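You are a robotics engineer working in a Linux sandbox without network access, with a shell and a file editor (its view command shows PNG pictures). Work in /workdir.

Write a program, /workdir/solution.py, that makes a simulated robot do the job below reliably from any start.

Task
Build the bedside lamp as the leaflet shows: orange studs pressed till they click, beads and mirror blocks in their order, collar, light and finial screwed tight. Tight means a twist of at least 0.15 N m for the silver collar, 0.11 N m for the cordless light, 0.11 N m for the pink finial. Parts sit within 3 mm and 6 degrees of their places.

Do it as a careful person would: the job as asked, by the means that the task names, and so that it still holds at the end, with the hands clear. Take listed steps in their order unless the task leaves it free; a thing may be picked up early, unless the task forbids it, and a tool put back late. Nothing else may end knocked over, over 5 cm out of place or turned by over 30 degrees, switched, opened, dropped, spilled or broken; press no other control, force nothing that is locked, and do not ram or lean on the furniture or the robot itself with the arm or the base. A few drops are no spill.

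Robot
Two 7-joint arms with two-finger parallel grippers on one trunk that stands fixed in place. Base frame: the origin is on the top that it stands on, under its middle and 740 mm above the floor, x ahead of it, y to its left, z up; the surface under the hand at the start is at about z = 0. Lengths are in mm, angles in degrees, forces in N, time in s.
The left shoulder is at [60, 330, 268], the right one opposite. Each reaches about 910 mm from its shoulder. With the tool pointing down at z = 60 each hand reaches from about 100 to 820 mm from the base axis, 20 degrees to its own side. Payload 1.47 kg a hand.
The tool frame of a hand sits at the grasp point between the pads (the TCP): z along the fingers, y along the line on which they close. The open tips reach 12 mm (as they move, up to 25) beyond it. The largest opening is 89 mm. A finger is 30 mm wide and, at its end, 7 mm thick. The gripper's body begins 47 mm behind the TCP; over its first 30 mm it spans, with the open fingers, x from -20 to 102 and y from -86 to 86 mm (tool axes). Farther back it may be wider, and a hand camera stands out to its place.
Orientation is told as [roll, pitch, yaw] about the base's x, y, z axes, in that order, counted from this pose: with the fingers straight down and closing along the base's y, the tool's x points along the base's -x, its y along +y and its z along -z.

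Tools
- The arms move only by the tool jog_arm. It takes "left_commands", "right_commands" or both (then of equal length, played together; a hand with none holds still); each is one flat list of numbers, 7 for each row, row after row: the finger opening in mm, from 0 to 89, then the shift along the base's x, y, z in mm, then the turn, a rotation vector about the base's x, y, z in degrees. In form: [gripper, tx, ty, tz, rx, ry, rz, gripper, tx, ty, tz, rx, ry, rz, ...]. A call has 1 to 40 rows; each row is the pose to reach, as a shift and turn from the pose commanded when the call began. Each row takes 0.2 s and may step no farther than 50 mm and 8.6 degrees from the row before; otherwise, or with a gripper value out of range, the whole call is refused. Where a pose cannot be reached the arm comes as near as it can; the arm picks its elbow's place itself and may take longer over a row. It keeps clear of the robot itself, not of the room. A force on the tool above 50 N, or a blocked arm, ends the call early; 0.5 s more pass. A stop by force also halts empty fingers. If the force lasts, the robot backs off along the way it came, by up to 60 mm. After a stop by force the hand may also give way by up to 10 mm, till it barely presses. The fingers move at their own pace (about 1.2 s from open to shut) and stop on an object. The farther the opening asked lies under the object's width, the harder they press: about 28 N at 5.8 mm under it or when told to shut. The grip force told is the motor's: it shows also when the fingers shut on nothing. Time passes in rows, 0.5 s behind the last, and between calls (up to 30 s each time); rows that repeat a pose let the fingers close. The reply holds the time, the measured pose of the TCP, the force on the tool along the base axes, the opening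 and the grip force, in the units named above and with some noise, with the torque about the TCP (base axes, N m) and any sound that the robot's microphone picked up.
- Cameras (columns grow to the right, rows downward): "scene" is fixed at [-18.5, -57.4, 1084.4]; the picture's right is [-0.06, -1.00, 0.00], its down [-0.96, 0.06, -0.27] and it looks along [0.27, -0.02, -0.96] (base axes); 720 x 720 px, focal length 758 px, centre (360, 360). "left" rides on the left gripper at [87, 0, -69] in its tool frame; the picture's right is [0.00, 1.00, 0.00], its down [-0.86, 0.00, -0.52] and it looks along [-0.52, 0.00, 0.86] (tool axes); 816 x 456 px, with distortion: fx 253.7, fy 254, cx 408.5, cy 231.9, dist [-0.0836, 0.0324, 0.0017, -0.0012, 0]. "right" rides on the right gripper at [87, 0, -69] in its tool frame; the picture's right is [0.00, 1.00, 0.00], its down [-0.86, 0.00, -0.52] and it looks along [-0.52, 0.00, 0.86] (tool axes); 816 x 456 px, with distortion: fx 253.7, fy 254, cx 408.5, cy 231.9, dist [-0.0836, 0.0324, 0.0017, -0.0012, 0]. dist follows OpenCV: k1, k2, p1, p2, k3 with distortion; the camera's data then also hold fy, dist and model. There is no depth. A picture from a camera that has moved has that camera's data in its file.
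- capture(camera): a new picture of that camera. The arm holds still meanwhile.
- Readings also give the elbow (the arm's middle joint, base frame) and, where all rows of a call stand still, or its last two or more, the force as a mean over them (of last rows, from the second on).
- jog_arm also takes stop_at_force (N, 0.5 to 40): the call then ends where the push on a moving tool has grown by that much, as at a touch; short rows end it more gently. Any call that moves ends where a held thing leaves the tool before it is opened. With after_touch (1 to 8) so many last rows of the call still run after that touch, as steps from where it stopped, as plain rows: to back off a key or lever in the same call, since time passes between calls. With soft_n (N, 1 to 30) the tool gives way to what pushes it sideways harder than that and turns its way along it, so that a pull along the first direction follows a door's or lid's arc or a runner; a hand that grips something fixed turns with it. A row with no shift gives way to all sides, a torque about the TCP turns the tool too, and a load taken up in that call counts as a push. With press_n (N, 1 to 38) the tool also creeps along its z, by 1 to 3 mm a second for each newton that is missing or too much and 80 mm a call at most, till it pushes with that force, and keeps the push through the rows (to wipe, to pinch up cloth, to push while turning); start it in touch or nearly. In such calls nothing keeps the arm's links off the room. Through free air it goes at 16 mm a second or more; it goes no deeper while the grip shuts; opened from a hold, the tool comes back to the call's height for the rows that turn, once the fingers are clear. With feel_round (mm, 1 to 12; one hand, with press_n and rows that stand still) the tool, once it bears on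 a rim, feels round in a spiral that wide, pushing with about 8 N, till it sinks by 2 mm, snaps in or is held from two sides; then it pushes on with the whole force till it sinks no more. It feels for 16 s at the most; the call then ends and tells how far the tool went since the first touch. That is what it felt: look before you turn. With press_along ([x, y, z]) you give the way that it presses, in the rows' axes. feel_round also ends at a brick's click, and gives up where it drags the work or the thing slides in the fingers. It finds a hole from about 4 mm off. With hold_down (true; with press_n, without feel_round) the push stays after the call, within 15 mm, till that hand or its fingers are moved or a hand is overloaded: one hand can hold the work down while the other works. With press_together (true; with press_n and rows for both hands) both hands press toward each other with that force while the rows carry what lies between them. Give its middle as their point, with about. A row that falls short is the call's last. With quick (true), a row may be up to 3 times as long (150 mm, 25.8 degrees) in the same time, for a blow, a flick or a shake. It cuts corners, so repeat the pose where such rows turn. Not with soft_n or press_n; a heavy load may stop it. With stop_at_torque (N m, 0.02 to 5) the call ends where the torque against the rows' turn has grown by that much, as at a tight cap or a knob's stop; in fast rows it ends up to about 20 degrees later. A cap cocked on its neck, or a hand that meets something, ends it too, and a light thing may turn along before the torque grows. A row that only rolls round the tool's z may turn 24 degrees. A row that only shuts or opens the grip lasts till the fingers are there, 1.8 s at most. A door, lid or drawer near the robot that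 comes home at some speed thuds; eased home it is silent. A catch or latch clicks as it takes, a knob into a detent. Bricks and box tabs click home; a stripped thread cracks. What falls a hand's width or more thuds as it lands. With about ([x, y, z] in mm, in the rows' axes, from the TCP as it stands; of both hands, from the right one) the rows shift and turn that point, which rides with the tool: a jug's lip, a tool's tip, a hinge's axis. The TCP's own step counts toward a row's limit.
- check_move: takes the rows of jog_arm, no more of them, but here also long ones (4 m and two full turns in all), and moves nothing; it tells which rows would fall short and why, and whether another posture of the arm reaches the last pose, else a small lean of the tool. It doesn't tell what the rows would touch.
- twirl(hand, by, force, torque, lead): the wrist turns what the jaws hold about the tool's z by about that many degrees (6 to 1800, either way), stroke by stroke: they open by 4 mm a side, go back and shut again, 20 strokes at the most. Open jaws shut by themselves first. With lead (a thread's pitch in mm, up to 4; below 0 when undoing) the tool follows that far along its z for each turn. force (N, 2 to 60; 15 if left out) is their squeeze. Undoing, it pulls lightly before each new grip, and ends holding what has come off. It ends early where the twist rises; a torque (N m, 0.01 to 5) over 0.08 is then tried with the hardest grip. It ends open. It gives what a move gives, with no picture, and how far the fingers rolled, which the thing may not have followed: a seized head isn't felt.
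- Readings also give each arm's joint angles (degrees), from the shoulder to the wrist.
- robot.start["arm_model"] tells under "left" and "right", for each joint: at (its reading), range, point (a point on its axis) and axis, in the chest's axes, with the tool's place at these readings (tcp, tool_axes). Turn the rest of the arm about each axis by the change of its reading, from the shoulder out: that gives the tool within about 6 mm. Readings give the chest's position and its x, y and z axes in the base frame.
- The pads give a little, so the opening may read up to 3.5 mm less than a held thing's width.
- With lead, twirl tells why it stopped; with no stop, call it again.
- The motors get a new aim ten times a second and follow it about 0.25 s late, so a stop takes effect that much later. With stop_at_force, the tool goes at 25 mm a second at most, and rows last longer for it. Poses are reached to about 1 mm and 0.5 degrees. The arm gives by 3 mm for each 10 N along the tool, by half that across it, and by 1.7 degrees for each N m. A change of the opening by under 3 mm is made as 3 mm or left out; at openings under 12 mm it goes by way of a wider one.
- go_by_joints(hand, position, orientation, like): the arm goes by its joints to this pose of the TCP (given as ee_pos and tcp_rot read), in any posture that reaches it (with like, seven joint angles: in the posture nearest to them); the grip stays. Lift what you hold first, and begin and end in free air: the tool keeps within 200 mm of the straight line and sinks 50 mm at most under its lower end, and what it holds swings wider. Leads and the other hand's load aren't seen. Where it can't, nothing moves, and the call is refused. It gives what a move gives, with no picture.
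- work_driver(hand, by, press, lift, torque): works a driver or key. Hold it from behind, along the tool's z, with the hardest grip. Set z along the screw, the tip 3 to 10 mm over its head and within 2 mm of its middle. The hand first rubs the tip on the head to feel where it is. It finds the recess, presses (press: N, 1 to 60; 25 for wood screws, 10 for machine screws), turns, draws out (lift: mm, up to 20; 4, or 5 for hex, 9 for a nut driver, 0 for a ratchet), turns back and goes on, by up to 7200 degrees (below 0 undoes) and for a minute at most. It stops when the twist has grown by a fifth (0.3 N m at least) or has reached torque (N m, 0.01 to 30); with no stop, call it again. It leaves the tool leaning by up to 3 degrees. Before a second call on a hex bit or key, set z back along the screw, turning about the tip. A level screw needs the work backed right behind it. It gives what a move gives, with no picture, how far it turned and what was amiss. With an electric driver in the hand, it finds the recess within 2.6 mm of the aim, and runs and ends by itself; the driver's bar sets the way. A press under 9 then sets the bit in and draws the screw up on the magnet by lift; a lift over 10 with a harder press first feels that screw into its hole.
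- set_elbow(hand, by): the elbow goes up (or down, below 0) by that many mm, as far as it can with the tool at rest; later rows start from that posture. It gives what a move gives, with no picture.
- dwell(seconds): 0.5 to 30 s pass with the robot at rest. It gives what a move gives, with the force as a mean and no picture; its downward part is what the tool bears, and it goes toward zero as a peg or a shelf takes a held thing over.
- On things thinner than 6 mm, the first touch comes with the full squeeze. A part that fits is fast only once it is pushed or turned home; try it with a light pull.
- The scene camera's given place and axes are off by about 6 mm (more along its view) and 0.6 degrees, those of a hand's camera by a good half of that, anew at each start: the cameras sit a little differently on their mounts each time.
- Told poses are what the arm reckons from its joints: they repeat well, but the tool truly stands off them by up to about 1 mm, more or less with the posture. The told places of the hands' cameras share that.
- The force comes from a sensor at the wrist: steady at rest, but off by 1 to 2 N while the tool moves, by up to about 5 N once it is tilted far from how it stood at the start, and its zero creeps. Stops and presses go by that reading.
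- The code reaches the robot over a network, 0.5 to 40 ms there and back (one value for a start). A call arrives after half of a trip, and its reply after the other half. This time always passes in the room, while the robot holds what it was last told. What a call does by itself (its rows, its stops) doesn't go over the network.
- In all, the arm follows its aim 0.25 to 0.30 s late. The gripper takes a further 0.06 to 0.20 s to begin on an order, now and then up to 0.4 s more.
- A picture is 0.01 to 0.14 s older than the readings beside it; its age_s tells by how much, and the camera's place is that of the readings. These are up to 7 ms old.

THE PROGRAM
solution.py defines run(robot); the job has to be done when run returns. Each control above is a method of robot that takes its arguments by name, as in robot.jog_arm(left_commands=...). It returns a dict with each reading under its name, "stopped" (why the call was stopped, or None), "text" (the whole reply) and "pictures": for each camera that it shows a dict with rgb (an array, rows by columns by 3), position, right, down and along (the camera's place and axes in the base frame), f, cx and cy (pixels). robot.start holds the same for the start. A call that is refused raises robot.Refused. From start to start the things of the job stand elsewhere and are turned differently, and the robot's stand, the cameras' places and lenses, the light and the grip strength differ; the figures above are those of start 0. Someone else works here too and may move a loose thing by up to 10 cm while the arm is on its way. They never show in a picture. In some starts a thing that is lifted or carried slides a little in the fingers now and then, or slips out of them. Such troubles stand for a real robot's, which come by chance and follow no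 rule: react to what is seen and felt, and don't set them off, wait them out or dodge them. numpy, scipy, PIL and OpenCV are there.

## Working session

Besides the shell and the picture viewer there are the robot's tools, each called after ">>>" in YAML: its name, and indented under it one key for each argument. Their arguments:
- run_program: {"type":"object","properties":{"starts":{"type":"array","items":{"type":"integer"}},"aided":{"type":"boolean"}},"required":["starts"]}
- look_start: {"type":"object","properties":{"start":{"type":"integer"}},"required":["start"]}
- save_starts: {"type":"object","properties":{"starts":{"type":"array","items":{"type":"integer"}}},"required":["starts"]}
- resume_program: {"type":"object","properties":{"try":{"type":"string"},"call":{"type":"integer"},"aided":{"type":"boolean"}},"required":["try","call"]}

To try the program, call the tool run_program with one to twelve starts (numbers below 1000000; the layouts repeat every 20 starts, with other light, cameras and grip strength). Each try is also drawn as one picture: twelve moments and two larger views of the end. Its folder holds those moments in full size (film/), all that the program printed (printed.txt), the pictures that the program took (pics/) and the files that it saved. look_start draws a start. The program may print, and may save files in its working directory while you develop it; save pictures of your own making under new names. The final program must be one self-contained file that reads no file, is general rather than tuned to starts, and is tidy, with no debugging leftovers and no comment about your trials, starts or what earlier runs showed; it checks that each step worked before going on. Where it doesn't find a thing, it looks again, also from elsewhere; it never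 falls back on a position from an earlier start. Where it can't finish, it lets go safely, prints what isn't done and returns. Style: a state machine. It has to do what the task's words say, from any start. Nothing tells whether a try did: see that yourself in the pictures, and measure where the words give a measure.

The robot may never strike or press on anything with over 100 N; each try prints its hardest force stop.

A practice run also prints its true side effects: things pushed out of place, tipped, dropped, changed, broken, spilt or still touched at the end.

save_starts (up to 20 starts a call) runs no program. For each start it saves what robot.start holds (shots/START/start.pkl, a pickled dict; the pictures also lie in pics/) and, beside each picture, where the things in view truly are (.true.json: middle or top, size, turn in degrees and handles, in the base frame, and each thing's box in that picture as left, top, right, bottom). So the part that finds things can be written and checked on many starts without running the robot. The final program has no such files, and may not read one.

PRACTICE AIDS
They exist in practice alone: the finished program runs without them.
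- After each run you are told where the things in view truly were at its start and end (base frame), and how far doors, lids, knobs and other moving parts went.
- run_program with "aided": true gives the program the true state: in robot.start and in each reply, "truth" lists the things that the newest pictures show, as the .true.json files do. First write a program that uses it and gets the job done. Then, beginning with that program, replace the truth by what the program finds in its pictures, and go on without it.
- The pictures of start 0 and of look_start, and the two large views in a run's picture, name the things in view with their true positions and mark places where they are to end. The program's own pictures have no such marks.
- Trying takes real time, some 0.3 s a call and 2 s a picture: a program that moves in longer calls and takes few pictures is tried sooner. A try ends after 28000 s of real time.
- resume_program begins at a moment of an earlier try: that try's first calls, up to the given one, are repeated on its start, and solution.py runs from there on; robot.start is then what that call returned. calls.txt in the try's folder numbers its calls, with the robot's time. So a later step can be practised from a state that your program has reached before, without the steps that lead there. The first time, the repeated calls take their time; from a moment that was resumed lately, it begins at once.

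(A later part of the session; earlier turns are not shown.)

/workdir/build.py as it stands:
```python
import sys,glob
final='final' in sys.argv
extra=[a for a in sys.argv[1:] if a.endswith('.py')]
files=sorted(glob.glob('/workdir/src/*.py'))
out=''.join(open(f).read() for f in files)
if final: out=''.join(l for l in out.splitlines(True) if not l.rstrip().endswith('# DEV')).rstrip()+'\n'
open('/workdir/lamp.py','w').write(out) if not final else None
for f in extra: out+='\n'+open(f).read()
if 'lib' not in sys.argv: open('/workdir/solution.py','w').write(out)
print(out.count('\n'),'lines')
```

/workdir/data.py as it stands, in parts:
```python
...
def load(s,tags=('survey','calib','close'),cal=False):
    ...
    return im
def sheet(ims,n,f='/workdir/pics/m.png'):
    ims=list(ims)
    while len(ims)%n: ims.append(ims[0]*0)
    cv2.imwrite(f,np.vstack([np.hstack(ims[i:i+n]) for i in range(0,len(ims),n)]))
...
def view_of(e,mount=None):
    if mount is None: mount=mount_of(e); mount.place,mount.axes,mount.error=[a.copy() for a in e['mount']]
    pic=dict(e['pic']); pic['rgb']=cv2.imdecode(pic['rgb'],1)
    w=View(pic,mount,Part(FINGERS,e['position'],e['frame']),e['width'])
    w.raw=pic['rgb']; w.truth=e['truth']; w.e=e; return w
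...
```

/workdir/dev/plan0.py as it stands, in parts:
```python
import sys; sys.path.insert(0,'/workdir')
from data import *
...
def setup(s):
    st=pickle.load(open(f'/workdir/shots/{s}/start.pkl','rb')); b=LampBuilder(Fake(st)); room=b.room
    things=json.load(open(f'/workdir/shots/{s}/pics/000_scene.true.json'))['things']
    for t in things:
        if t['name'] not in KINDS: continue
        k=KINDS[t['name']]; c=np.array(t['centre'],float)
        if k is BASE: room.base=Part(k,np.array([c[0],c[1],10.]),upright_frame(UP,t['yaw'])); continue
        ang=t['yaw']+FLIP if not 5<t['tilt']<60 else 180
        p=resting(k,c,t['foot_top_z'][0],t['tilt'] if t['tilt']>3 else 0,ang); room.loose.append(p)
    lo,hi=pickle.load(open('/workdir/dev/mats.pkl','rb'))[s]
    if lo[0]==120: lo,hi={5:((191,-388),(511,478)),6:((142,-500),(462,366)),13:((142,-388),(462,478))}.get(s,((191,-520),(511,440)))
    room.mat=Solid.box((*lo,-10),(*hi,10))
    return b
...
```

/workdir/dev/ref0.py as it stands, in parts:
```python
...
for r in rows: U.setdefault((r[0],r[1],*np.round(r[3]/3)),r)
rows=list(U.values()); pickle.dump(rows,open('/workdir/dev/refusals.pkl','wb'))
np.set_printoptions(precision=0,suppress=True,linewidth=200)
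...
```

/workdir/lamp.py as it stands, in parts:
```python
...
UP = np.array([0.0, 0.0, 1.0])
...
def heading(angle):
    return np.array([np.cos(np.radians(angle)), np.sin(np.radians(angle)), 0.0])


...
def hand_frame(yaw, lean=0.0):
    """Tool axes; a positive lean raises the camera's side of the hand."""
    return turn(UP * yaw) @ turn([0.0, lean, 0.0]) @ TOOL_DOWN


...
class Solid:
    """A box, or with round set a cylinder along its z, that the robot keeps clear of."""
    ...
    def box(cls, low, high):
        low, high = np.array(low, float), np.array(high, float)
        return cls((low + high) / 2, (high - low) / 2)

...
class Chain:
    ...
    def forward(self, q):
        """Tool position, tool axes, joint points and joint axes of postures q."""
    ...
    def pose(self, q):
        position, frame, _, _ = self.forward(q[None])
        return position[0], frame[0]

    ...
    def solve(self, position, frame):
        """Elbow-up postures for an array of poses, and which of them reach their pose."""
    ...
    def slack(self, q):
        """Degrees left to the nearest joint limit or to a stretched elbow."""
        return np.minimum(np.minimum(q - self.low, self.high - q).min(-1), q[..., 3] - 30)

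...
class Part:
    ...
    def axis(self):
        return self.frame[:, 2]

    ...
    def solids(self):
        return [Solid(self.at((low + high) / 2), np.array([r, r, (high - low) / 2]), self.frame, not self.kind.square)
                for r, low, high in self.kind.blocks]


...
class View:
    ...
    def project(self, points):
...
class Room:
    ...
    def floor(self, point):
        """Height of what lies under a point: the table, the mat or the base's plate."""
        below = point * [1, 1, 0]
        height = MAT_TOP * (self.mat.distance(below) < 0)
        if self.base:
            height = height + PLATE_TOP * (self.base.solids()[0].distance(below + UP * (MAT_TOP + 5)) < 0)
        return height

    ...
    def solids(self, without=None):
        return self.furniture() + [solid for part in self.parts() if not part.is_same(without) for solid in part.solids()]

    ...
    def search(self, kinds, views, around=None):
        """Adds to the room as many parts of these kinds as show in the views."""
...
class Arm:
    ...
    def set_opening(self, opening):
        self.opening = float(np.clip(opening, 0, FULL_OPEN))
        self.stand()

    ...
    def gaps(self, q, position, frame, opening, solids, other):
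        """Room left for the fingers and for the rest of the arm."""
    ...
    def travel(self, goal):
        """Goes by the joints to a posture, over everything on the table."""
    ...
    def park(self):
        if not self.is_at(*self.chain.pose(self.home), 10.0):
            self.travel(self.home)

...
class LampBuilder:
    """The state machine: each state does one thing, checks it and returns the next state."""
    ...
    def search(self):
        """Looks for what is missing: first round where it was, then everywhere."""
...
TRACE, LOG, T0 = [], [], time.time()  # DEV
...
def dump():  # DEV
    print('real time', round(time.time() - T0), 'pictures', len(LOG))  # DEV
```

```bash
cd /workdir; export OMP_NUM_THREADS=1 OPENBLAS_NUM_THREADS=1; cat > /tmp/a.py <<'E'
import sys; sys.path.insert(0,'/workdir'); sys.path.insert(0,'/workdir/dev')
from plan0 import *
b=setup(0); arms={'l':b.arms[0],'r':b.arms[1]}
rows=pickle.load(open('dev/refusals.pkl','rb'))
np.set_printoptions(precision=0,suppress=True,linewidth=200)
import matplotlib; matplotlib.use('Agg'); import matplotlib.pyplot as plt
fig,ax=plt.subplots(2,2,figsize=(13,12)); ax=ax.ravel()
for ok,s,a,q in rows:
    arm=arms[s]; p,fr,pts,_=arm.chain.forward(q[None]); m=np.array([1,arm.sign,1])
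    c='g' if ok else 'r'
    for k,P in enumerate((p[0]*m,pts[0,5]*m,pts[0,3]*m)):
        ax[k].plot(P[1],P[0],c+('.' if s=='l' else 'x'),ms=4)
    W=pts[0,5]*m
    ax[3].plot(q[0],W[2],c+('.' if s=='l' else 'x'),ms=4)
for k,t in enumerate(('tcp','wrist','elbow')): ax[k].set_title(t); ax[k].axis('equal'); ax[k].grid()
plt.tight_layout(); plt.savefig('pics/m.png',dpi=80)
E
python3 /tmp/a.py
```

```text
Traceback (most recent call last):
  File "/tmp/a.py", line 6, in <module>
    import matplotlib; matplotlib.use('Agg'); import matplotlib.pyplot as plt
    ^^^^^^^^^^^^^^^^^
ModuleNotFoundError: No module named 'matplotlib'
```

```bash
cd /workdir; export OMP_NUM_THREADS=1 OPENBLAS_NUM_THREADS=1; cat > dev/plot.py <<'E'
import cv2,numpy as np
def scatter(pts,title='',S=520):
    """pts: (x,y,bgr,radius)"""
    P=np.array([p[:2] for p in pts],float); lo,hi=P.min(0),P.max(0); pad=(hi-lo)*0.06+1e-6; lo-=pad; hi+=pad
    im=np.full((S,S,3),255,np.uint8); f=lambda x,y:(int((x-lo[0])/(hi[0]-lo[0])*S),int(S-(y-lo[1])/(hi[1]-lo[1])*S))
    for a in (0,1):
        st=10**np.floor(np.log10((hi[a]-lo[a])/2)); st*= 1 if (hi[a]-lo[a])/st<12 else 2
        for t in np.arange(np.ceil(lo[a]/st)*st,hi[a],st):
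            A,B=(f(t,lo[1]),f(t,hi[1])) if a==0 else (f(lo[0],t),f(hi[0],t))
            cv2.line(im,A,B,(220,220,220),1); cv2.putText(im,'%g'%round(t,4),(A[0]+2,A[1]-3),0,0.38,(0,0,0),1,cv2.LINE_AA)
    for p in pts: cv2.circle(im,f(*p[:2]),p[3] if len(p)>3 else 2,p[2],-1,cv2.LINE_AA)
    cv2.putText(im,title,(60,16),0,0.55,(0,0,0),1,cv2.LINE_AA); cv2.rectangle(im,(0,0),(S-1,S-1),(0,0,0))
    return im
E
cat > /tmp/a.py <<'E'
import sys; sys.path.insert(0,'/workdir'); sys.path.insert(0,'/workdir/dev')
from plan0 import *
from plot import scatter
b=setup(0); arms={'l':b.arms[0],'r':b.arms[1]}
rows=pickle.load(open('dev/refusals.pkl','rb'))
A=[[] for _ in range(4)]
for ok,s,a,q in sorted(rows,key=lambda r:-r[0]):
    arm=arms[s]; p,fr,pts,_=arm.chain.forward(q[None]); m=np.array([1,arm.sign,1])
    c=(0,160,0) if ok else (0,0,255) if s=='l' else (200,0,200)
    for k,P in enumerate((p[0]*m,pts[0,5]*m,pts[0,3]*m)): A[k].append((P[1],P[0],c))
    A[3].append((q[0],(pts[0,5]*m)[2],c))
sheet([scatter(a,t) for a,t in zip(A,('tcp y,x','wrist','elbow','j1, wrist z'))],2)
E
python3 /tmp/a.py
```

```text
(no output)
```

View /workdir/pics/m.png

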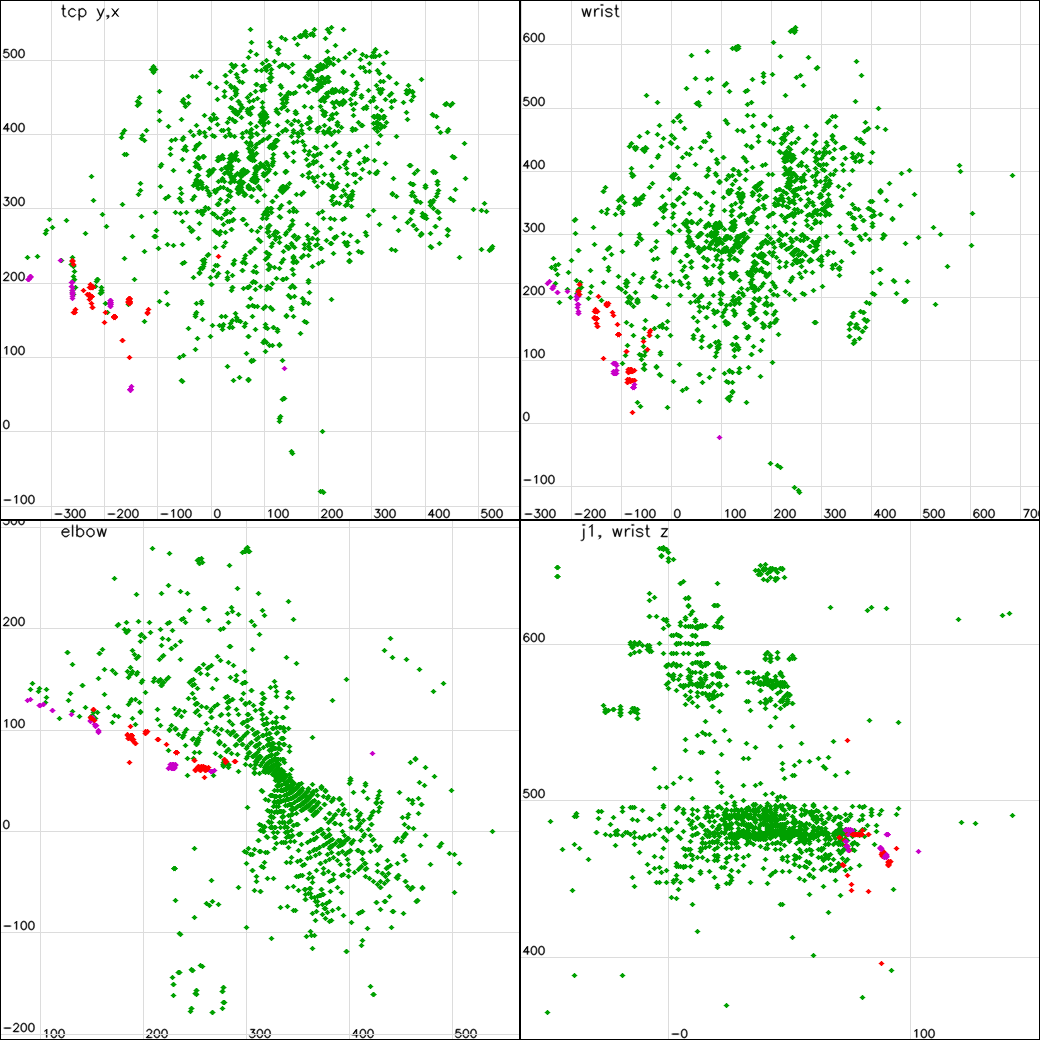

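```bash
cd /workdir; export OMP_NUM_THREADS=1 OPENBLAS_NUM_THREADS=1; cat > /tmp/a.py <<'E'
import sys; sys.path.insert(0,'/workdir'); sys.path.insert(0,'/workdir/dev')
from plan0 import *
np.set_printoptions(precision=0,suppress=True,linewidth=200)
b=setup(0); arms={'l':b.arms[0],'r':b.arms[1]}
rows=pickle.load(open('dev/refusals.pkl','rb'))
def segs(arm,q):
    p,fr,pts,_=arm.chain.forward(q[None]); P=pts[0]
    return [np.linspace(a,c,25) for a,c in ((P[1],P[3]),(P[3],P[5]),(P[5],P[6]),(P[6],p[0]))]
print(arms['l'].chain.forward(arms['l'].home[None])[2], arms['l'].chain.points)
R=[]
for ok,s,a,q in rows:
    arm=arms[s]; A=segs(arm,q); B=segs(arm.other,arm.other.home)
    D=np.array([[np.linalg.norm(x[:,None]-y[None],axis=2).min() for y in B] for x in A])
    R.append((ok,D.min(),np.unravel_index(D.argmin(),D.shape),s,q,arm.chain.pose(q)[0],a))
R.sort(key=lambda r:r[1])
print(''.join('.' if r[0] else 'X' for r in R[:300]))
for r in R[:130:4]: print(r[0],round(r[1]),tuple(map(int,r[2])),*r[3:6])
print('late refusals')
for r in [r for r in R if not r[0]][-12:]: print(r[0],round(r[1]),tuple(map(int,r[2])),*r[3:])
E
python3 /tmp/a.py
```

```text
[[[ 60. 330. 268.]
  [ 60. 330. 268.]
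  [-68. 203. 499.]
  [-38. 232. 531.]
  [196. 466. 647.]
  [196. 466. 647.]
  [250. 520. 550.]]] [[ 60. 330. 268.]
 [ 60. 330. 268.]
 [ 39. 403. 551.]
 [ 84. 377. 561.]
 [377. 187. 527.]
 [377. 187. 527.]
 [439. 144. 430.]]
XXXXXXXXXXXXXXXXXXXXXXXXXXXXXXXXXXXXXXXXXXXXXXX.XXXX.X.XXXXXXXXXXXXX.XXXXXXXXXXXXXXXXXXXXXXXXXXXXXXXXXXXXXXXX.XXXXXXX..XXXXXXXXXXXXXXXXXXXXXXXXXXX.XXXXXXXXXXXXXXXXXXXXXXXXXXX..X.........X....XX.X...............X........X...X............................................................................
0 128 (3, 0) l [ 72.  17.   3.  99.  20.  56. 110.] [ 161. -257.  236.]
0 129 (3, 0) l [ 72.  16.   3.  99.  20.  56. 110.] [ 161. -256.  236.]
0 134 (2, 0) l [ 94.   4.   2. 114. -27.  68. 107.] [ 100. -153.  236.]
0 136 (2, 0) r [ 90.  10.  -3. 107. -27.  64. -82.] [172. 189. 236.]
0 137 (2, 0) r [ 90.   2.  -0. 114.  -0.  64. -75.] [ 56. 152. 232.]
0 137 (2, 0) r [ 90.   2.   0. 114.  -0.  64. -90.] [ 56. 152. 232.]
0 138 (2, 0) r [ 90.   2.  -0. 114.  -0.  64. 105.] [ 56. 152. 232.]
0 139 (2, 0) r [ 89.   9.  -3. 107. -27.  64.  97.] [176. 189. 236.]
0 142 (2, 0) r [ 88.   9.  -2. 107. -22.  64. -86.] [169. 189. 236.]
0 143 (3, 0) r [76. 27.  1. 79.  5. 75. 70.] [182. 259. 233.]
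0 145 (2, 0) r [ 87.  10.  -2. 106. -22.  64.  94.] [174. 189. 236.]
0 148 (3, 0) r [75. 27.  1. 79.  5. 75. 75.] [187. 260. 233.]
0 149 (3, 0) r [ 74.  43.   2.  55.   8.  77. 119.] [205. 342. 234.]
1 151 (3, 0) r [  58.   42.   10.   61.   29.   95. -117.] [190. 259. 240.]
0 152 (3, 0) l [  79.   18.    0.   93.   -0.   69. -116.] [ 168. -223.  232.]
0 153 (2, 0) l [ 92.   5.  -2. 113. -33.  67. 107.] [ 173. -155.  237.]
0 154 (3, 0) l [79. 18. -0. 93. -0. 69. 79.] [ 173. -225.  232.]
1 157 (3, 0) l [71. 28.  3. 78.  9. 77. 72.] [ 194. -254.  235.]
0 158 (2, 0) l [ 91.   3.  -2. 115. -34.  64. 104.] [ 173. -154.  237.]
0 159 (3, 0) l [ 83.  -0.  -1. 123.  -4.  38.   9.] [ 146. -200.  236.]
0 160 (2, 0) l [ 91.   3.  -2. 116. -34.  63. 103.] [ 173. -154.  237.]
0 160 (2, 0) l [ 89.   5.  -2. 113. -27.  66. 103.] [ 175. -155.  236.]
0 161 (2, 0) l [ 83.   6.   0. 109.  -0.  65.  83.] [ 123. -166.  232.]
0 161 (3, 0) l [78. 19.  0. 92. -0. 69. 18.] [ 182. -224.  232.]
0 161 (3, 0) l [ 78.  19.   0.  92.  -0.  69. 123.] [ 182. -224.  232.]
0 161 (3, 0) l [ 74.  16.   1.  97.  10.  62. 115.] [ 185. -233.  234.]
0 162 (2, 0) l [ 89.   4.  -2. 114. -28.  65. 101.] [ 175. -154.  236.]
0 163 (2, 0) l [ 88.   5.  -2. 112. -27.  66. -77.] [ 179. -154.  236.]
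0 164 (2, 0) l [ 89.   3.  -2. 114. -28.  63. -80.] [ 175. -154.  236.]
0 166 (2, 0) l [ 88.   3.  -2. 115. -28.  62.  98.] [ 175. -154.  236.]
0 169 (3, 0) l [ 76.   0.   2. 122.   7.  38. 164.] [ 161. -198.  236.]
0 171 (3, 0) l [76. 19.  0. 91.  0. 69. 46.] [ 195. -224.  232.]
0 171 (3, 0) l [ 76.  19.   0.  91.   0.  69. -14.] [ 195. -224.  232.]
late refusals
0 173 (3, 0) l [  79.    9.    0.  105.    0.   66. -116.] [ 155. -181.  232.] [ 16. -14.   1. 113.   0.  81.  19.]
0 173 (3, 0) l [ 79.   9.   0. 105.   0.  66.  79.] [ 155. -181.  232.] [ 16. -14.   1. 113.   0.  81.  27.]
0 173 (3, 0) l [76. 20.  0. 90.  0. 70. 31.] [ 199. -227.  232.] [ 15.  -9.   0. 106.   0.  83. -80.]
0 177 (3, 0) r [74. 34. -0. 69. -0. 77. -1.] [230. 282. 232.] [ 11.  -2.   3.  96.   0.  86. -13.]
0 180 (3, 0) l [  74.   28.    0.   78.   -0.   74. -121.] [ 225. -259.  232.] [ 12.  -5.   2. 100.   0.  85. -74.]
0 183 (3, 0) l [  74.   29.    0.   77.   -0.   74. -121.] [ 230. -260.  232.] [ 12.  -4.   2.  99.   0.  85. -73.]
0 183 (3, 0) l [  74.   29.    0.   77.   -0.   74. -136.] [ 230. -260.  232.] [ 12.  -4.   2.  99.   0.  85. -73.]
0 185 (3, 0) l [  74.   29.    0.   67.   -0.   84. -121.] [ 230. -260.  292.] [73. 29.  2. 77. -1. 74. 60.]
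0 207 (2, 0) l [ 80.  -1.  -0. 116.  -5.  66. -68.] [ 160. -120.  233.] [ 15. -20.   1. 120.   0.  80. -49.]
0 221 (2, 0) l [ 77.  -2.  -0. 118.  -0.  63. -73.] [ 161. -119.  232.] [ 15. -20.   1. 120.   0.  80. -49.]
0 225 (2, 0) l [ 77.  -2.  -0. 119.  -0.  63. -73.] [ 165. -117.  232.] [ 15. -20.   1. 120.   0.  80. -49.]
0 334 (1, 0) r [103. -29.   5. 145. -18.  98. -30.] [  85. -136.  236.] [-21. -54.  -3. 157.  15.  88.  55.]
```

```bash
cd /workdir
grep -rh "fall short\|falls short\|would meet" runs/01[012]*/printed.txt | cut -c1-500 | head -8; cat hx.py | head -60; python3 - <<'E'
import pickle
st=pickle.load(open('/workdir/shots/0/start.pkl','rb'))
print(st['arm_model']['left'])
E
```

```text
-90 [ 0.16  0.93 -0.34] right hand would fall short: row 1 (row 1: the arm would meet the robot's body; short by 123.0 mm and 97.0 degrees; another posture of the arm reaches the last pose)
-135 [ 0.77  0.54 -0.34] right hand would fall short: row 1 (row 1: the arm would meet the robot's body; short by 136.0 mm and 133.0 degrees; no clear posture reaches the last pose from here; it does with the tool turned by [4.0, 3.0, 14.0] degrees about the base axes)
-180 [ 0.93 -0.16 -0.34] right hand would fall short: row 1 (row 1: the arm would meet the robot's body; short by 69.0 mm and 82.0 degrees; another posture of the arm reaches the last pose)
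   | right hand out of reach, approached as far as the arm can: row 1, 2, 3, 4, 5 (row 1: the arm would meet the robot's body; short by 0.0 mm and 0.0 degrees) | right joints allow a turn about the tool's z of: [0.0, -360.0] | stops so far: 1, the hardest at 160 N | stopped in row 5 (right hand): the force on the tool passed its limit at 160 N (the readings are from after the stop); the commanded pose is now the measured one
import numpy as np, pickle
from scipy.spatial.transform import Rotation as Ro
R0=np.diag([-1.,1,-1])
def rot(r=0,p=0,y=0): return Ro.from_euler('xyz',[r,p,y],degrees=True).as_matrix()@R0
class H:
    def __init__(s,robot):
        s.r=robot; s.last=robot.start; s.g={'left':89,'right':89}; s.truth=robot.start.get('truth')
    def pose(s,h): return np.array(s.last[h+'_ee_pos'],float),rot(*s.last[h+'_tcp_rot'])
    def call(s,name,**k):
        r=getattr(s.r,name)(**k)
        if 'left_ee_pos' in r: s.last=r
        if r.get('truth'): s.truth=r['truth']
        if 'heard' in r: print('  HEARD',r['heard'],'in',name)
        return r
    def show(s,h,tag=''):
        l=s.last
        print(tag,'t',l['time'],h,l[h+'_ee_pos'],l[h+'_tcp_rot'],'F',l[h+'_contact_force'],'M',l[h+'_moment'],'g',l[h+'_grip_width'],l[h+'_grasp_force'],'stop',l['stopped'])
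    def extra(s):
        print('   |',' | '.join(x for x in s.last['text'].split('\n') if not x.startswith(('left_','right_','chest','time'))))
    def go(s,h,p=None,R=None,g=None,step=40,hold=0,**k):
        p0,Rc=s.pose(h)
        p=p0 if p is None else np.array(p,float); R=Rc if R is None else R
        if g is not None: s.g[h]=g
        d=p-p0; w=Ro.from_matrix(R@Rc.T).as_rotvec(degrees=True)
        n=int(max(1,np.ceil(np.linalg.norm(d)/step),np.ceil(np.linalg.norm(w)/8)))
        rows=[]
        for i in list(range(1,n+1))+[n]*hold: rows+=[s.g[h],*(d*i/n),*(w*i/n)]
        return s.call('jog_arm',**{h+'_commands':[float(x) for x in rows]},**k)
    def rel(s,h,d,**k): return s.go(h,s.pose(h)[0]+np.array(d),**k)
    def grip(s,h,g,n=1,**k):
        s.g[h]=g
        return s.call('jog_arm',**{h+'_commands':[g,0,0,0,0,0,0]*n},**k)
    def cap(s,c): return s.call('capture',camera=c)
    def th(s,name): return [t for t in s.truth if t['name']==name]
    def tr(s,name,near=(392,-53,200)):
        t=min(s.th(name),key=lambda t:np.linalg.norm(np.array(t['centre'][:len(near)])-near)); print('    truth',name,t['centre'],t['yaw'],t['tilt'],t['foot_top_z']); return t
    def pick(s,a,p,yaw,w,zs=10,dz=26.5,top=230,g=0):
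        R=rot(0,0,yaw)
        s.go(a,[p[0],p[1],top],R,g=min(89,w+20)); s.go(a,[p[0],p[1],zs+dz+35],R,hold=1); s.go(a,[p[0],p[1],zs+dz],R,hold=1,step=10); s.grip(a,g); s.show(a,'grip')
        s.go(a,[p[0],p[1],top],R)
    def exact(s,a,p,R,n=2):
        for i in range(n): s.go(a,p,R,hold=1)
    def gbj(s,a,p,R,q0=None,pref=np.zeros(7)):
        from kin import Kin
        k=Kin(s.r.start['arm_model'][a],np.array(s.r.start['chest position']))
        sg=1 if a=='right' else -1
        if q0 is None: q0=[sg*np.degrees(np.arctan2(p[1]+330*sg,p[0]-60)),0,0,110,0,70,0]
        q,e=k.ik(np.array(p,float),R,q0,pref)
        o=Ro.from_matrix(R@R0.T).as_euler('xyz',degrees=True); t=s.last['time']
        try:
            s.call('go_by_joints',hand=a,position=[float(x) for x in p],orientation=[float(x) for x in o],like=[float(x) for x in q])
            print('gbj',np.round(p),np.round(o),'ik',np.round(q),round(e,3),'->',s.last[a+'_joint angles'],s.last[a+'_ee_pos'],s.last[a+'_tcp_rot'],'dt',round(s.last['time']-t,1),s.last['stopped']); return True
        except s.r.Refused as ex: print('gbj',np.round(p),np.round(o),'ik',np.round(q),round(e,3),'REFUSED',ex); return False
    def j(s,a,tag): print('   ',tag,s.last[a+'_joint angles'],s.last[a+'_ee_pos'],s.last[a+'_tcp_rot'],[v for k,v in s.last.items() if 'out of reach' in k],s.last['stopped'])
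{'at': [73.92, -14.96, -43.02, 119.42, -10.72, 71.95, -144.76], 'range': [[-175.0, 175.0], [-116.0, 118.0], [-175.0, 175.0], [-3.0, 181.0], [-175.0, 175.0], [-95.0, 178.0], [-175.0, 175.0]], 'point': [[60.0, 330.0, 0.0], [60.0, 330.0, 0.0], [39.0, 402.7, 283.1], [83.7, 377.0, 293.0], [377.3, 187.2, 259.2], [377.3, 187.2, 259.2], [439.4, 143.4, 162.2]], 'axis': [[0.0, 0.0, -1.0], [0.9609, 0.277, 0.0], [0.0715, -0.2481, -0.9661], [0.52, 0.8358, -0.1762], [-0.7765, 0.5485, 0.3101], [0.5771, 0.8167, 0.0006], [-0.0002, -0.0007, 1.0]], 'slides': [False, False, False, False, False, False, False], 'tcp': [439.4, 143.5, 12.4], 'tool_axes': [[-1.0, 0.0, -0.0002], [0.0, 1.0, 0.0007], [0.0002, 0.0007, -1.0]]}
```

View /workdir/start0/pics/000_scene.png

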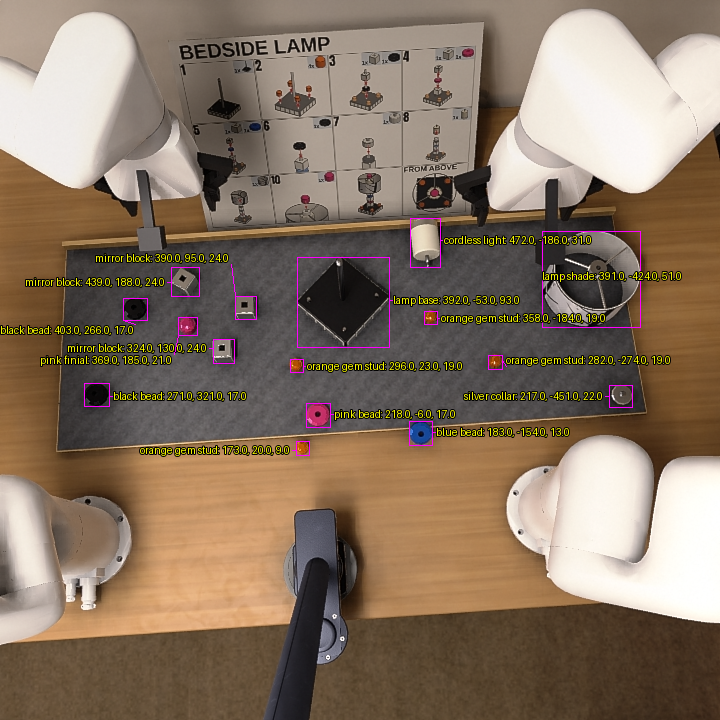

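```bash
cd /workdir; export OMP_NUM_THREADS=1 OPENBLAS_NUM_THREADS=1; cat > /tmp/a.py <<'E'
import sys; sys.path.insert(0,'/workdir')
from data import *
ims=[]
for run in ('016_start20','016_start31','016_start37'):
    f=open('/workdir/runs/%s/views.pks'%run,'rb'); E=[pickle.load(f) for _ in range(18)]
    for i in (0,9):
        v=view_of(E[i]); im=v.raw[...,::-1].copy()
        for y in (-900,-800,-700,700,800,900):
            for x in (0,100,200,300):
                u=v.project(np.array([x,y,0.])); cv2.circle(im,tuple(u.astype(int)),2,(0,255,0),-1)
        ims.append(cv2.resize(im,None,fx=.7,fy=.7))
sheet(ims,2)
E
python3 /tmp/a.py
```

```text
(no output)
```

View /workdir/pics/m.png

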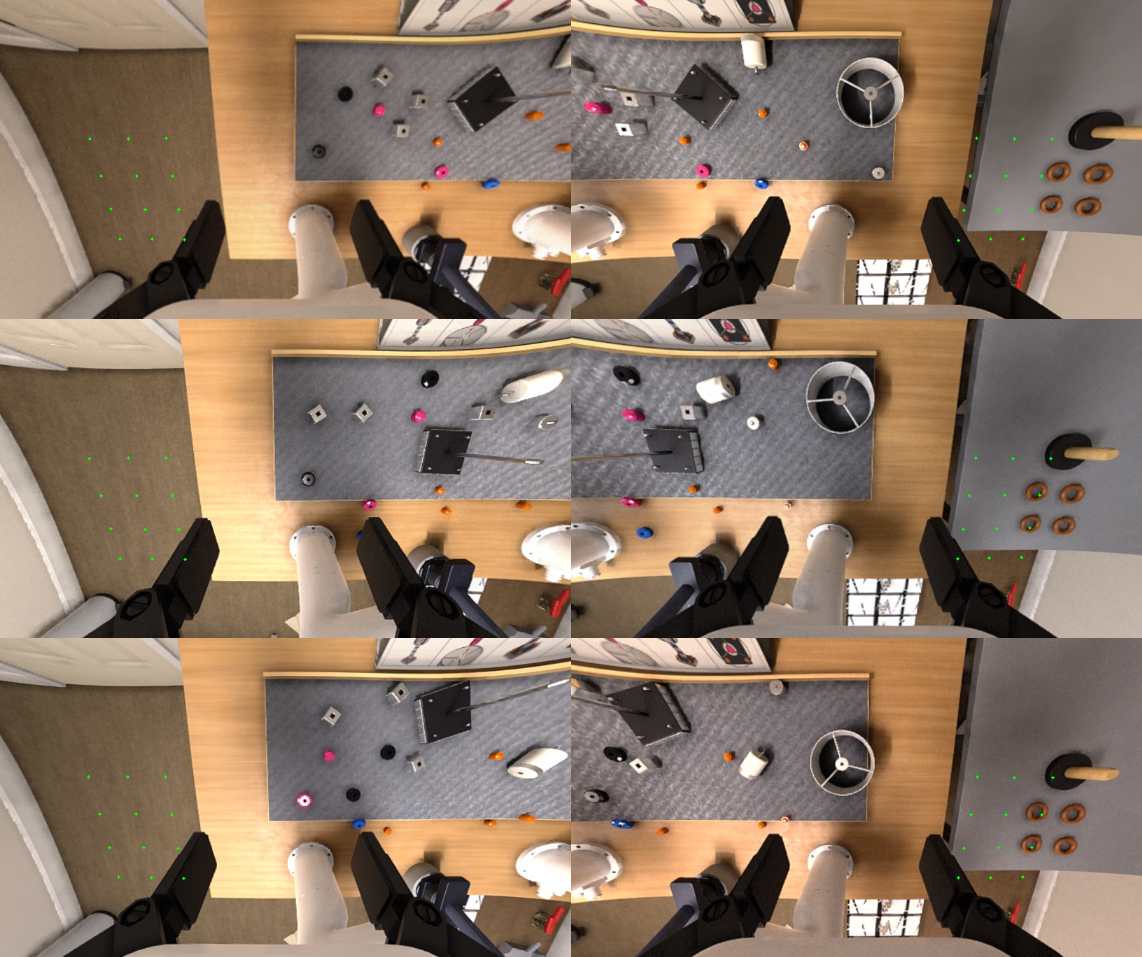

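```bash
cd /workdir; export OMP_NUM_THREADS=1 OPENBLAS_NUM_THREADS=1; cat > dev/oracle.py <<'E'

def run(robot):
    import re
    b = LampBuilder(robot); room = b.room
    room.mat = Solid.box((190, -450, -10), (510, 450, 10))
    rng = np.random.default_rng(int(abs(robot.start['left_ee_pos'][0] * 10)))
    for a in b.arms:
        a.home = a.chain.solve(np.array([[230.0, a.sign * 630, 430]]), hand_frame(180 + a.sign * 50)[None])[0][0]
    for a in b.arms: a.park()
    out = []
    arm = b.arms[int(rng.integers(2))]; other = arm.other
    t0 = time.time(); n = 0
    while time.time() - T0 < 1100:
        kind = rng.choice(3, p=[0.4, 0.35, 0.25])
        mid = (arm.chain.shoulder, other.chain.shoulder, np.zeros(3))[kind] * [1, 1, 0]
        N = 40
        spot = mid + np.array([heading(a) * r for a, r in zip(rng.uniform(-115, 115, N), rng.uniform(110, 330, N))])
        lean = rng.choice([0, 0, 10, 20, 30, 40, 50, 60, 70, -20, -40], N)
        frame = np.array([hand_frame(y, l) for y, l in zip(rng.uniform(0, 360, N), lean)])
        spot[:, 2] = rng.uniform(235, 300, N)
        q, fine = arm.chain.solve(spot, frame)
        f, r = arm.gaps(q, spot, frame, 50.0, room.solids(), other.solids(other.home))
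        good = np.flatnonzero(fine & (f > 5) & (r > 5) & (arm.chain.slack(q) > 4) & (spot[:, 0] > -20))
        if not len(good): continue
        i = good[0]; arm.opening = float(rng.choice([32, 45, 89])); start = arm.joints
        arm.refused = None
        try:
            arm.set_opening(arm.opening); arm.travel(q[i]); out.append(('go', 1, arm.side, start, q[i], arm.joints, arm.width))
        except Setback as e:
            out.append(('go', 0, arm.side, arm.joints, q[i], str(e), arm.width))
            if 'refused' not in str(e): continue
        for k in range(8):
            goal = mid + heading(rng.uniform(0, 360)) * rng.uniform(0, 200) + UP * rng.uniform(15, 300) if k > 1 else arm.position * [1, 1, 0] + UP * 15
            shift = goal - arm.position; shift *= min(1, 320 / np.linalg.norm(shift))
            spin = np.zeros(3) if k % 2 == 0 else UP * rng.uniform(-60, 60)
            rows = np.array([np.r_[arm.opening, shift * s, spin * s] for s in np.arange(1, 41) / 40])
            text = robot.check_move(**{arm.side + '_commands': rows.ravel().tolist()})['text']
            out.append(('check', arm.side, arm.joints, other.joints, arm.position, arm.frame, shift, spin, arm.width, text))
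        pickle.dump(out, open('oracle.pkl', 'wb'))
    print('\n' * 2000, len(out))
E
python3 build.py dev/oracle.py
```

```text
1729 lines
```

>>> run_program:
  starts: [0,1,4,6]

```text
start 0: the program ran to its end; ended at 354 s after 642 calls; force stops 0; side effects: none; picture: runs/017_start0/film.png
truly, at the start (base frame, mm): lamp base middle [392.0, -53.0, 93.0], turned -45.0 degrees; black bead middle [271.0, 321.0, 17.0], turned -154.0 degrees; mirror block middle [439.0, 188.0, 24.0], turned -124.0 degrees; pink bead middle [218.0, -6.0, 17.0], turned 21.0 degrees; mirror block middle [324.0, 130.0, 24.0], turned 0.0 degrees; blue bead middle [183.0, -154.0, 13.0], turned -90.0 degrees; mirror block middle [390.0, 95.0, 24.0], turned 177.0 degrees; black bead middle [403.0, 266.0, 17.0], turned -40.0 degrees; lamp shade middle [391.0, -424.0, 51.0], turned -146.0 degrees; orange gem stud middle [282.0, -274.0, 19.0], turned 90.0 degrees; orange gem stud middle [173.0, 20.0, 9.0], turned 35.0 degrees; orange gem stud middle [296.0, 23.0, 19.0], turned -5.0 degrees; orange gem stud middle [358.0, -184.0, 19.0], turned -32.0 degrees; silver collar middle [217.0, -451.0, 22.0], turned 150.0 degrees; cordless light middle [472.0, -186.0, 31.0], turned 170.0 degrees; pink finial middle [369.0, 185.0, 21.0], turned -119.0 degrees
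truly, at the end (base frame, mm): lamp base middle [392.0, -53.0, 93.0], turned -45.0 degrees; black bead middle [271.0, 321.0, 17.0], turned -154.0 degrees; mirror block middle [439.0, 188.0, 24.0], turned -124.0 degrees; pink bead middle [218.0, -6.0, 17.0], turned 21.0 degrees; mirror block middle [324.0, 130.0, 24.0], turned 0.0 degrees; blue bead middle [183.0, -154.0, 13.0], turned -90.0 degrees; mirror block middle [390.0, 95.0, 24.0], turned 177.0 degrees; black bead middle [403.0, 266.0, 17.0], turned -40.0 degrees; lamp shade middle [391.0, -424.0, 51.0], turned -146.0 degrees; orange gem stud middle [282.0, -274.0, 19.0], turned 90.0 degrees; orange gem stud middle [173.0, 20.0, 9.0], turned 35.0 degrees; orange gem stud middle [296.0, 23.0, 19.0], turned -5.0 degrees; orange gem stud middle [358.0, -184.0, 19.0], turned -32.0 degrees; silver collar middle [217.0, -451.0, 22.0], turned 150.0 degrees; cordless light middle [472.0, -186.0, 31.0], turned 170.0 degrees; pink finial middle [369.0, 185.0, 21.0], turned -119.0 degrees































































































































































































































































































































































































































































































































































































































































































































































































































































































































































































































































































































































































































































































































































































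
















































































































































































































































































































































































































































































































































































































































































 549

start 1: the program ran to its end; ended at 360 s after 657 calls; force stops 0; side effects: none; picture: runs/017_start1/film.png
truly, at the start (base frame, mm): lamp base middle [366.0, 56.0, 93.0], turned -92.0 degrees; black bead middle [70.0, 59.0, 7.0], turned 153.0 degrees; mirror block middle [290.0, 403.0, 24.0], turned -88.0 degrees; pink bead middle [160.0, 227.0, 17.0], turned 61.0 degrees; mirror block middle [304.0, 334.0, 24.0], turned -14.0 degrees; blue bead middle [190.0, -26.0, 17.0], turned -1.0 degrees; mirror block middle [345.0, 138.0, 24.0], turned -178.0 degrees; black bead middle [347.0, 233.0, 17.0], turned 3.0 degrees; lamp shade middle [317.0, -318.0, 51.0], turned 129.0 degrees; orange gem stud middle [207.0, -149.0, 19.0], turned 32.0 degrees; orange gem stud middle [155.0, -181.0, 19.0], turned 21.0 degrees; orange gem stud middle [194.0, 38.0, 19.0], turned -131.0 degrees; orange gem stud middle [352.0, -103.0, 19.0], turned 15.0 degrees; silver collar middle [442.0, -152.0, 22.0], turned 115.0 degrees; cordless light middle [428.0, -40.0, 31.0], turned -106.0 degrees; pink finial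 middle [294.0, 248.0, 21.0], turned 21.0 degrees
truly, at the end (base frame, mm): lamp base middle [366.0, 56.0, 93.0], turned -92.0 degrees; black bead middle [70.0, 59.0, 7.0], turned 153.0 degrees; mirror block middle [290.0, 403.0, 24.0], turned -88.0 degrees; pink bead middle [160.0, 227.0, 17.0], turned 61.0 degrees; mirror block middle [304.0, 334.0, 24.0], turned -14.0 degrees; blue bead middle [190.0, -26.0, 17.0], turned -1.0 degrees; mirror block middle [345.0, 138.0, 24.0], turned -178.0 degrees; black bead middle [347.0, 233.0, 17.0], turned 3.0 degrees; lamp shade middle [317.0, -318.0, 51.0], turned 129.0 degrees; orange gem stud middle [207.0, -149.0, 19.0], turned 32.0 degrees; orange gem stud middle [155.0, -181.0, 19.0], turned 21.0 degrees; orange gem stud middle [194.0, 38.0, 19.0], turned -131.0 degrees; orange gem stud middle [352.0, -103.0, 19.0], turned 15.0 degrees; silver collar middle [442.0, -152.0, 22.0], turned 115.0 degrees; cordless light middle [428.0, -40.0, 31.0], turned -106.0 degrees; pink finial middle [294.0, 248.0, 21.0], turned 21.0 degrees

















































































































































































































































































































































































































































































































































































































































































































































































































































































































































































































































































































































































































































































































































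






























































































































































































































































































































































































































































































































































































































































































































 559

start 4: the program ran to its end; ended at 337 s after 668 calls; force stops 0; side effects: none; picture: runs/017_start4/film.png
truly, at the start (base frame, mm): lamp base middle [317.0, -78.0, 93.0], turned 167.0 degrees; black bead middle [238.0, 43.0, 17.0], turned -131.0 degrees; mirror block middle [362.0, 113.0, 24.0], turned -27.0 degrees; pink bead middle [98.0, -77.0, 7.0], turned -10.0 degrees; mirror block middle [312.0, 22.0, 24.0], turned 38.0 degrees; blue bead middle [92.0, 127.0, 7.0], turned 54.0 degrees; mirror block middle [438.0, -125.0, 24.0], turned -108.0 degrees; black bead middle [423.0, -37.0, 17.0], turned 29.0 degrees; lamp shade middle [369.0, -432.0, 51.0], turned -140.0 degrees; orange gem stud middle [122.0, -137.0, 9.0], turned 13.0 degrees; orange gem stud middle [142.0, -11.0, 19.0], turned 24.0 degrees; orange gem stud middle [163.0, -109.0, 19.0], turned 37.0 degrees; orange gem stud middle [372.0, -277.0, 19.0], turned 34.0 degrees; silver collar middle [370.0, -186.0, 22.0], turned -133.0 degrees; cordless light middle [429.0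, -193.0, 31.0], turned 7.0 degrees; pink finial middle [344.0, 219.0, 21.0], turned -153.0 degrees
truly, at the end (base frame, mm): lamp base middle [317.0, -78.0, 93.0], turned 167.0 degrees; black bead middle [238.0, 43.0, 17.0], turned -131.0 degrees; mirror block middle [362.0, 113.0, 24.0], turned -27.0 degrees; pink bead middle [98.0, -77.0, 7.0], turned -10.0 degrees; mirror block middle [312.0, 22.0, 24.0], turned 38.0 degrees; blue bead middle [92.0, 127.0, 7.0], turned 54.0 degrees; mirror block middle [438.0, -125.0, 24.0], turned -108.0 degrees; black bead middle [423.0, -37.0, 17.0], turned 29.0 degrees; lamp shade middle [369.0, -432.0, 51.0], turned -140.0 degrees; orange gem stud middle [122.0, -137.0, 9.0], turned 13.0 degrees; orange gem stud middle [142.0, -11.0, 19.0], turned 24.0 degrees; orange gem stud middle [163.0, -109.0, 19.0], turned 37.0 degrees; orange gem stud middle [372.0, -277.0, 19.0], turned 34.0 degrees; silver collar middle [370.0, -186.0, 22.0], turned -133.0 degrees; cordless light middle [429.0, -193.0, 31.0], turned 7.0 degrees; pink finial middle [344.0, 219.0, 21.0], turned -153.0 degrees






























































































































































































































































































































































































































































































































































































































































































































































































































































































































































































































































































































































































































































































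

















































































































































































































































































































































































































































































































































































































































































































































































 577

start 6: the program ran to its end; ended at 341 s after 650 calls; force stops 0; side effects: none; picture: runs/017_start6/film.png
truly, at the start (base frame, mm): lamp base middle [265.0, -105.0, 93.0], turned -90.0 degrees; black bead middle [217.0, 2.0, 17.0], turned -147.0 degrees; mirror block middle [367.0, 30.0, 24.0], turned 14.0 degrees; pink bead middle [95.0, -174.0, 7.0], turned -8.0 degrees; mirror block middle [381.0, -104.0, 24.0], turned 152.0 degrees; blue bead middle [87.0, -14.0, 7.0], turned 148.0 degrees; mirror block middle [395.0, -173.0, 24.0], turned -177.0 degrees; black bead middle [351.0, 179.0, 17.0], turned 157.0 degrees; lamp shade middle [345.0, -385.0, 51.0], turned -90.0 degrees; orange gem stud middle [229.0, -383.0, 19.0], turned -24.0 degrees; orange gem stud middle [250.0, -343.0, 19.0], turned 101.0 degrees; orange gem stud middle [149.0, -267.0, 19.0], turned -6.0 degrees; orange gem stud middle [172.0, -453.0, 19.0], turned 6.0 degrees; silver collar middle [267.0, -480.0,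 22.0], turned 143.0 degrees; cordless light middle [309.0, -261.0, 31.0], turned 14.0 degrees; pink finial middle [318.0, -184.0, 21.0], turned -149.0 degrees
truly, at the end (base frame, mm): lamp base middle [265.0, -105.0, 93.0], turned -90.0 degrees; black bead middle [217.0, 2.0, 17.0], turned -147.0 degrees; mirror block middle [367.0, 30.0, 24.0], turned 14.0 degrees; pink bead middle [95.0, -174.0, 7.0], turned -8.0 degrees; mirror block middle [381.0, -104.0, 24.0], turned 152.0 degrees; blue bead middle [87.0, -14.0, 7.0], turned 148.0 degrees; mirror block middle [395.0, -173.0, 24.0], turned -177.0 degrees; black bead middle [351.0, 179.0, 17.0], turned 157.0 degrees; lamp shade middle [345.0, -385.0, 51.0], turned -90.0 degrees; orange gem stud middle [229.0, -383.0, 19.0], turned -24.0 degrees; orange gem stud middle [250.0, -343.0, 19.0], turned 101.0 degrees; orange gem stud middle [149.0, -267.0, 19.0], turned -6.0 degrees; orange gem stud middle [172.0, -453.0, 19.0], turned 6.0 degrees; silver collar middle [267.0, -480.0, 22.0], turned 143.0 degrees; cordless light middle [309.0, -261.0, 31.0], turned 14.0 degrees; pink finial middle [318.0, -184.0, 21.0], turned -149.0 degrees




























































































































































































































































































































































































































































































































































































































































































































































































































































































































































































































































































































































































































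



















































































































































































































































































































































































































































































































































































































































































































































































































































 558
```

```bash
cd /workdir; export OMP_NUM_THREADS=1 OPENBLAS_NUM_THREADS=1; cat > /tmp/a.py <<'E'
import pickle,glob,re,collections
for f in sorted(glob.glob('/workdir/runs/017*/oracle.pkl')):
    o=pickle.load(open(f,'rb'))
    print(f,o[0][2],collections.Counter((r[0],r[1],r[5] if not r[1] else '') for r in o if r[0]=='go'))
    print(collections.Counter(re.sub(r'\d+','',(re.search(r'\(row \d+: (.*?);',r[-1]) or [0,'ok'])[1]) for r in o if r[0]=='check'))
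for r in [r for r in o if r[0]=='check'][:6]: print(r[-1][:600].replace('\n',' | '))
E
python3 /tmp/a.py
```

```text
/workdir/runs/017_start0/oracle.pkl right Counter({('go', 1, ''): 56, ('go', 0, 'go_by_joints was refused'): 5})
Counter({'ok': 171, "the arm would meet the robot's body": 159, 'the arm would meet the other arm': 144, 'joint ,  at its end ( is at the shoulder)': 8, 'joint  at its end ( is at the shoulder)': 4, 'the arm is stretched': 2})
/workdir/runs/017_start1/oracle.pkl left Counter({('go', 1, ''): 53, ('go', 0, 'go_by_joints was refused'): 9, ('go', 0, 'no free way for the left arm'): 1})
Counter({'ok': 207, "the arm would meet the robot's body": 205, 'the arm would meet the other arm': 76, 'joint ,  at its end ( is at the shoulder)': 6, 'the arm is stretched': 2})
/workdir/runs/017_start4/oracle.pkl left Counter({('go', 1, ''): 58, ('go', 0, 'go_by_joints was refused'): 6, ('go', 0, 'no free way for the left arm'): 1})
Counter({"the arm would meet the robot's body": 218, 'ok': 178, 'the arm would meet the other arm': 98, 'joint ,  at its end ( is at the shoulder)': 15, 'joint  at its end ( is at the shoulder)': 2, 'the arm is stretched': 1})
/workdir/runs/017_start6/oracle.pkl left Counter({('go', 1, ''): 53, ('go', 0, 'go_by_joints was refused'): 9})
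Counter({"the arm would meet the robot's body": 191, 'ok': 180, 'the arm would meet the other arm': 110, 'joint ,  at its end ( is at the shoulder)': 12, 'joint  at its end ( is at the shoulder)': 2, 'the arm is stretched': 1})
every row is in reach
every row is in reach
left hand would fall short: row 12, 13, 14, 15, 16, 17, 18, 19, 20, 21, 22, 23, 24, 25, 26, 27, 28, 29, 30, 31, 32, 33, 34, 35, 36, 37, 38, 39, 40 (row 12: the arm would meet the robot's body; short by 5.0 mm and 0.0 degrees; another posture of the arm reaches the last pose)
left hand would fall short: row 34, 35, 36, 37, 38, 39, 40 (row 34: the arm would meet the robot's body; short by 3.0 mm and 1.0 degrees; no clear posture reaches the last pose from here; it does with the tool turned by [-11.0, -10.0, 0.0] degrees about the base axes)
left hand would fall short: row 15, 16, 17, 18, 19, 20, 21, 22, 23, 24, 25, 26, 27, 28, 29, 30, 31, 32, 33, 34, 35, 36, 37, 38, 39, 40 (row 15: the arm would meet the robot's body; short by 5.0 mm and 0.0 degrees; no clear posture reaches the last pose from here)
left hand would fall short: row 7, 8, 9, 10, 11, 12, 13, 14, 15, 16, 17, 18, 19, 20, 21, 22, 23, 24, 25, 26, 27, 28, 29, 30, 31, 32, 33, 34, 35, 36, 37, 38, 39, 40 (row 7: the arm would meet the robot's body; short by 5.0 mm and 1.0 degrees; no clear posture reaches the last pose from here)
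```

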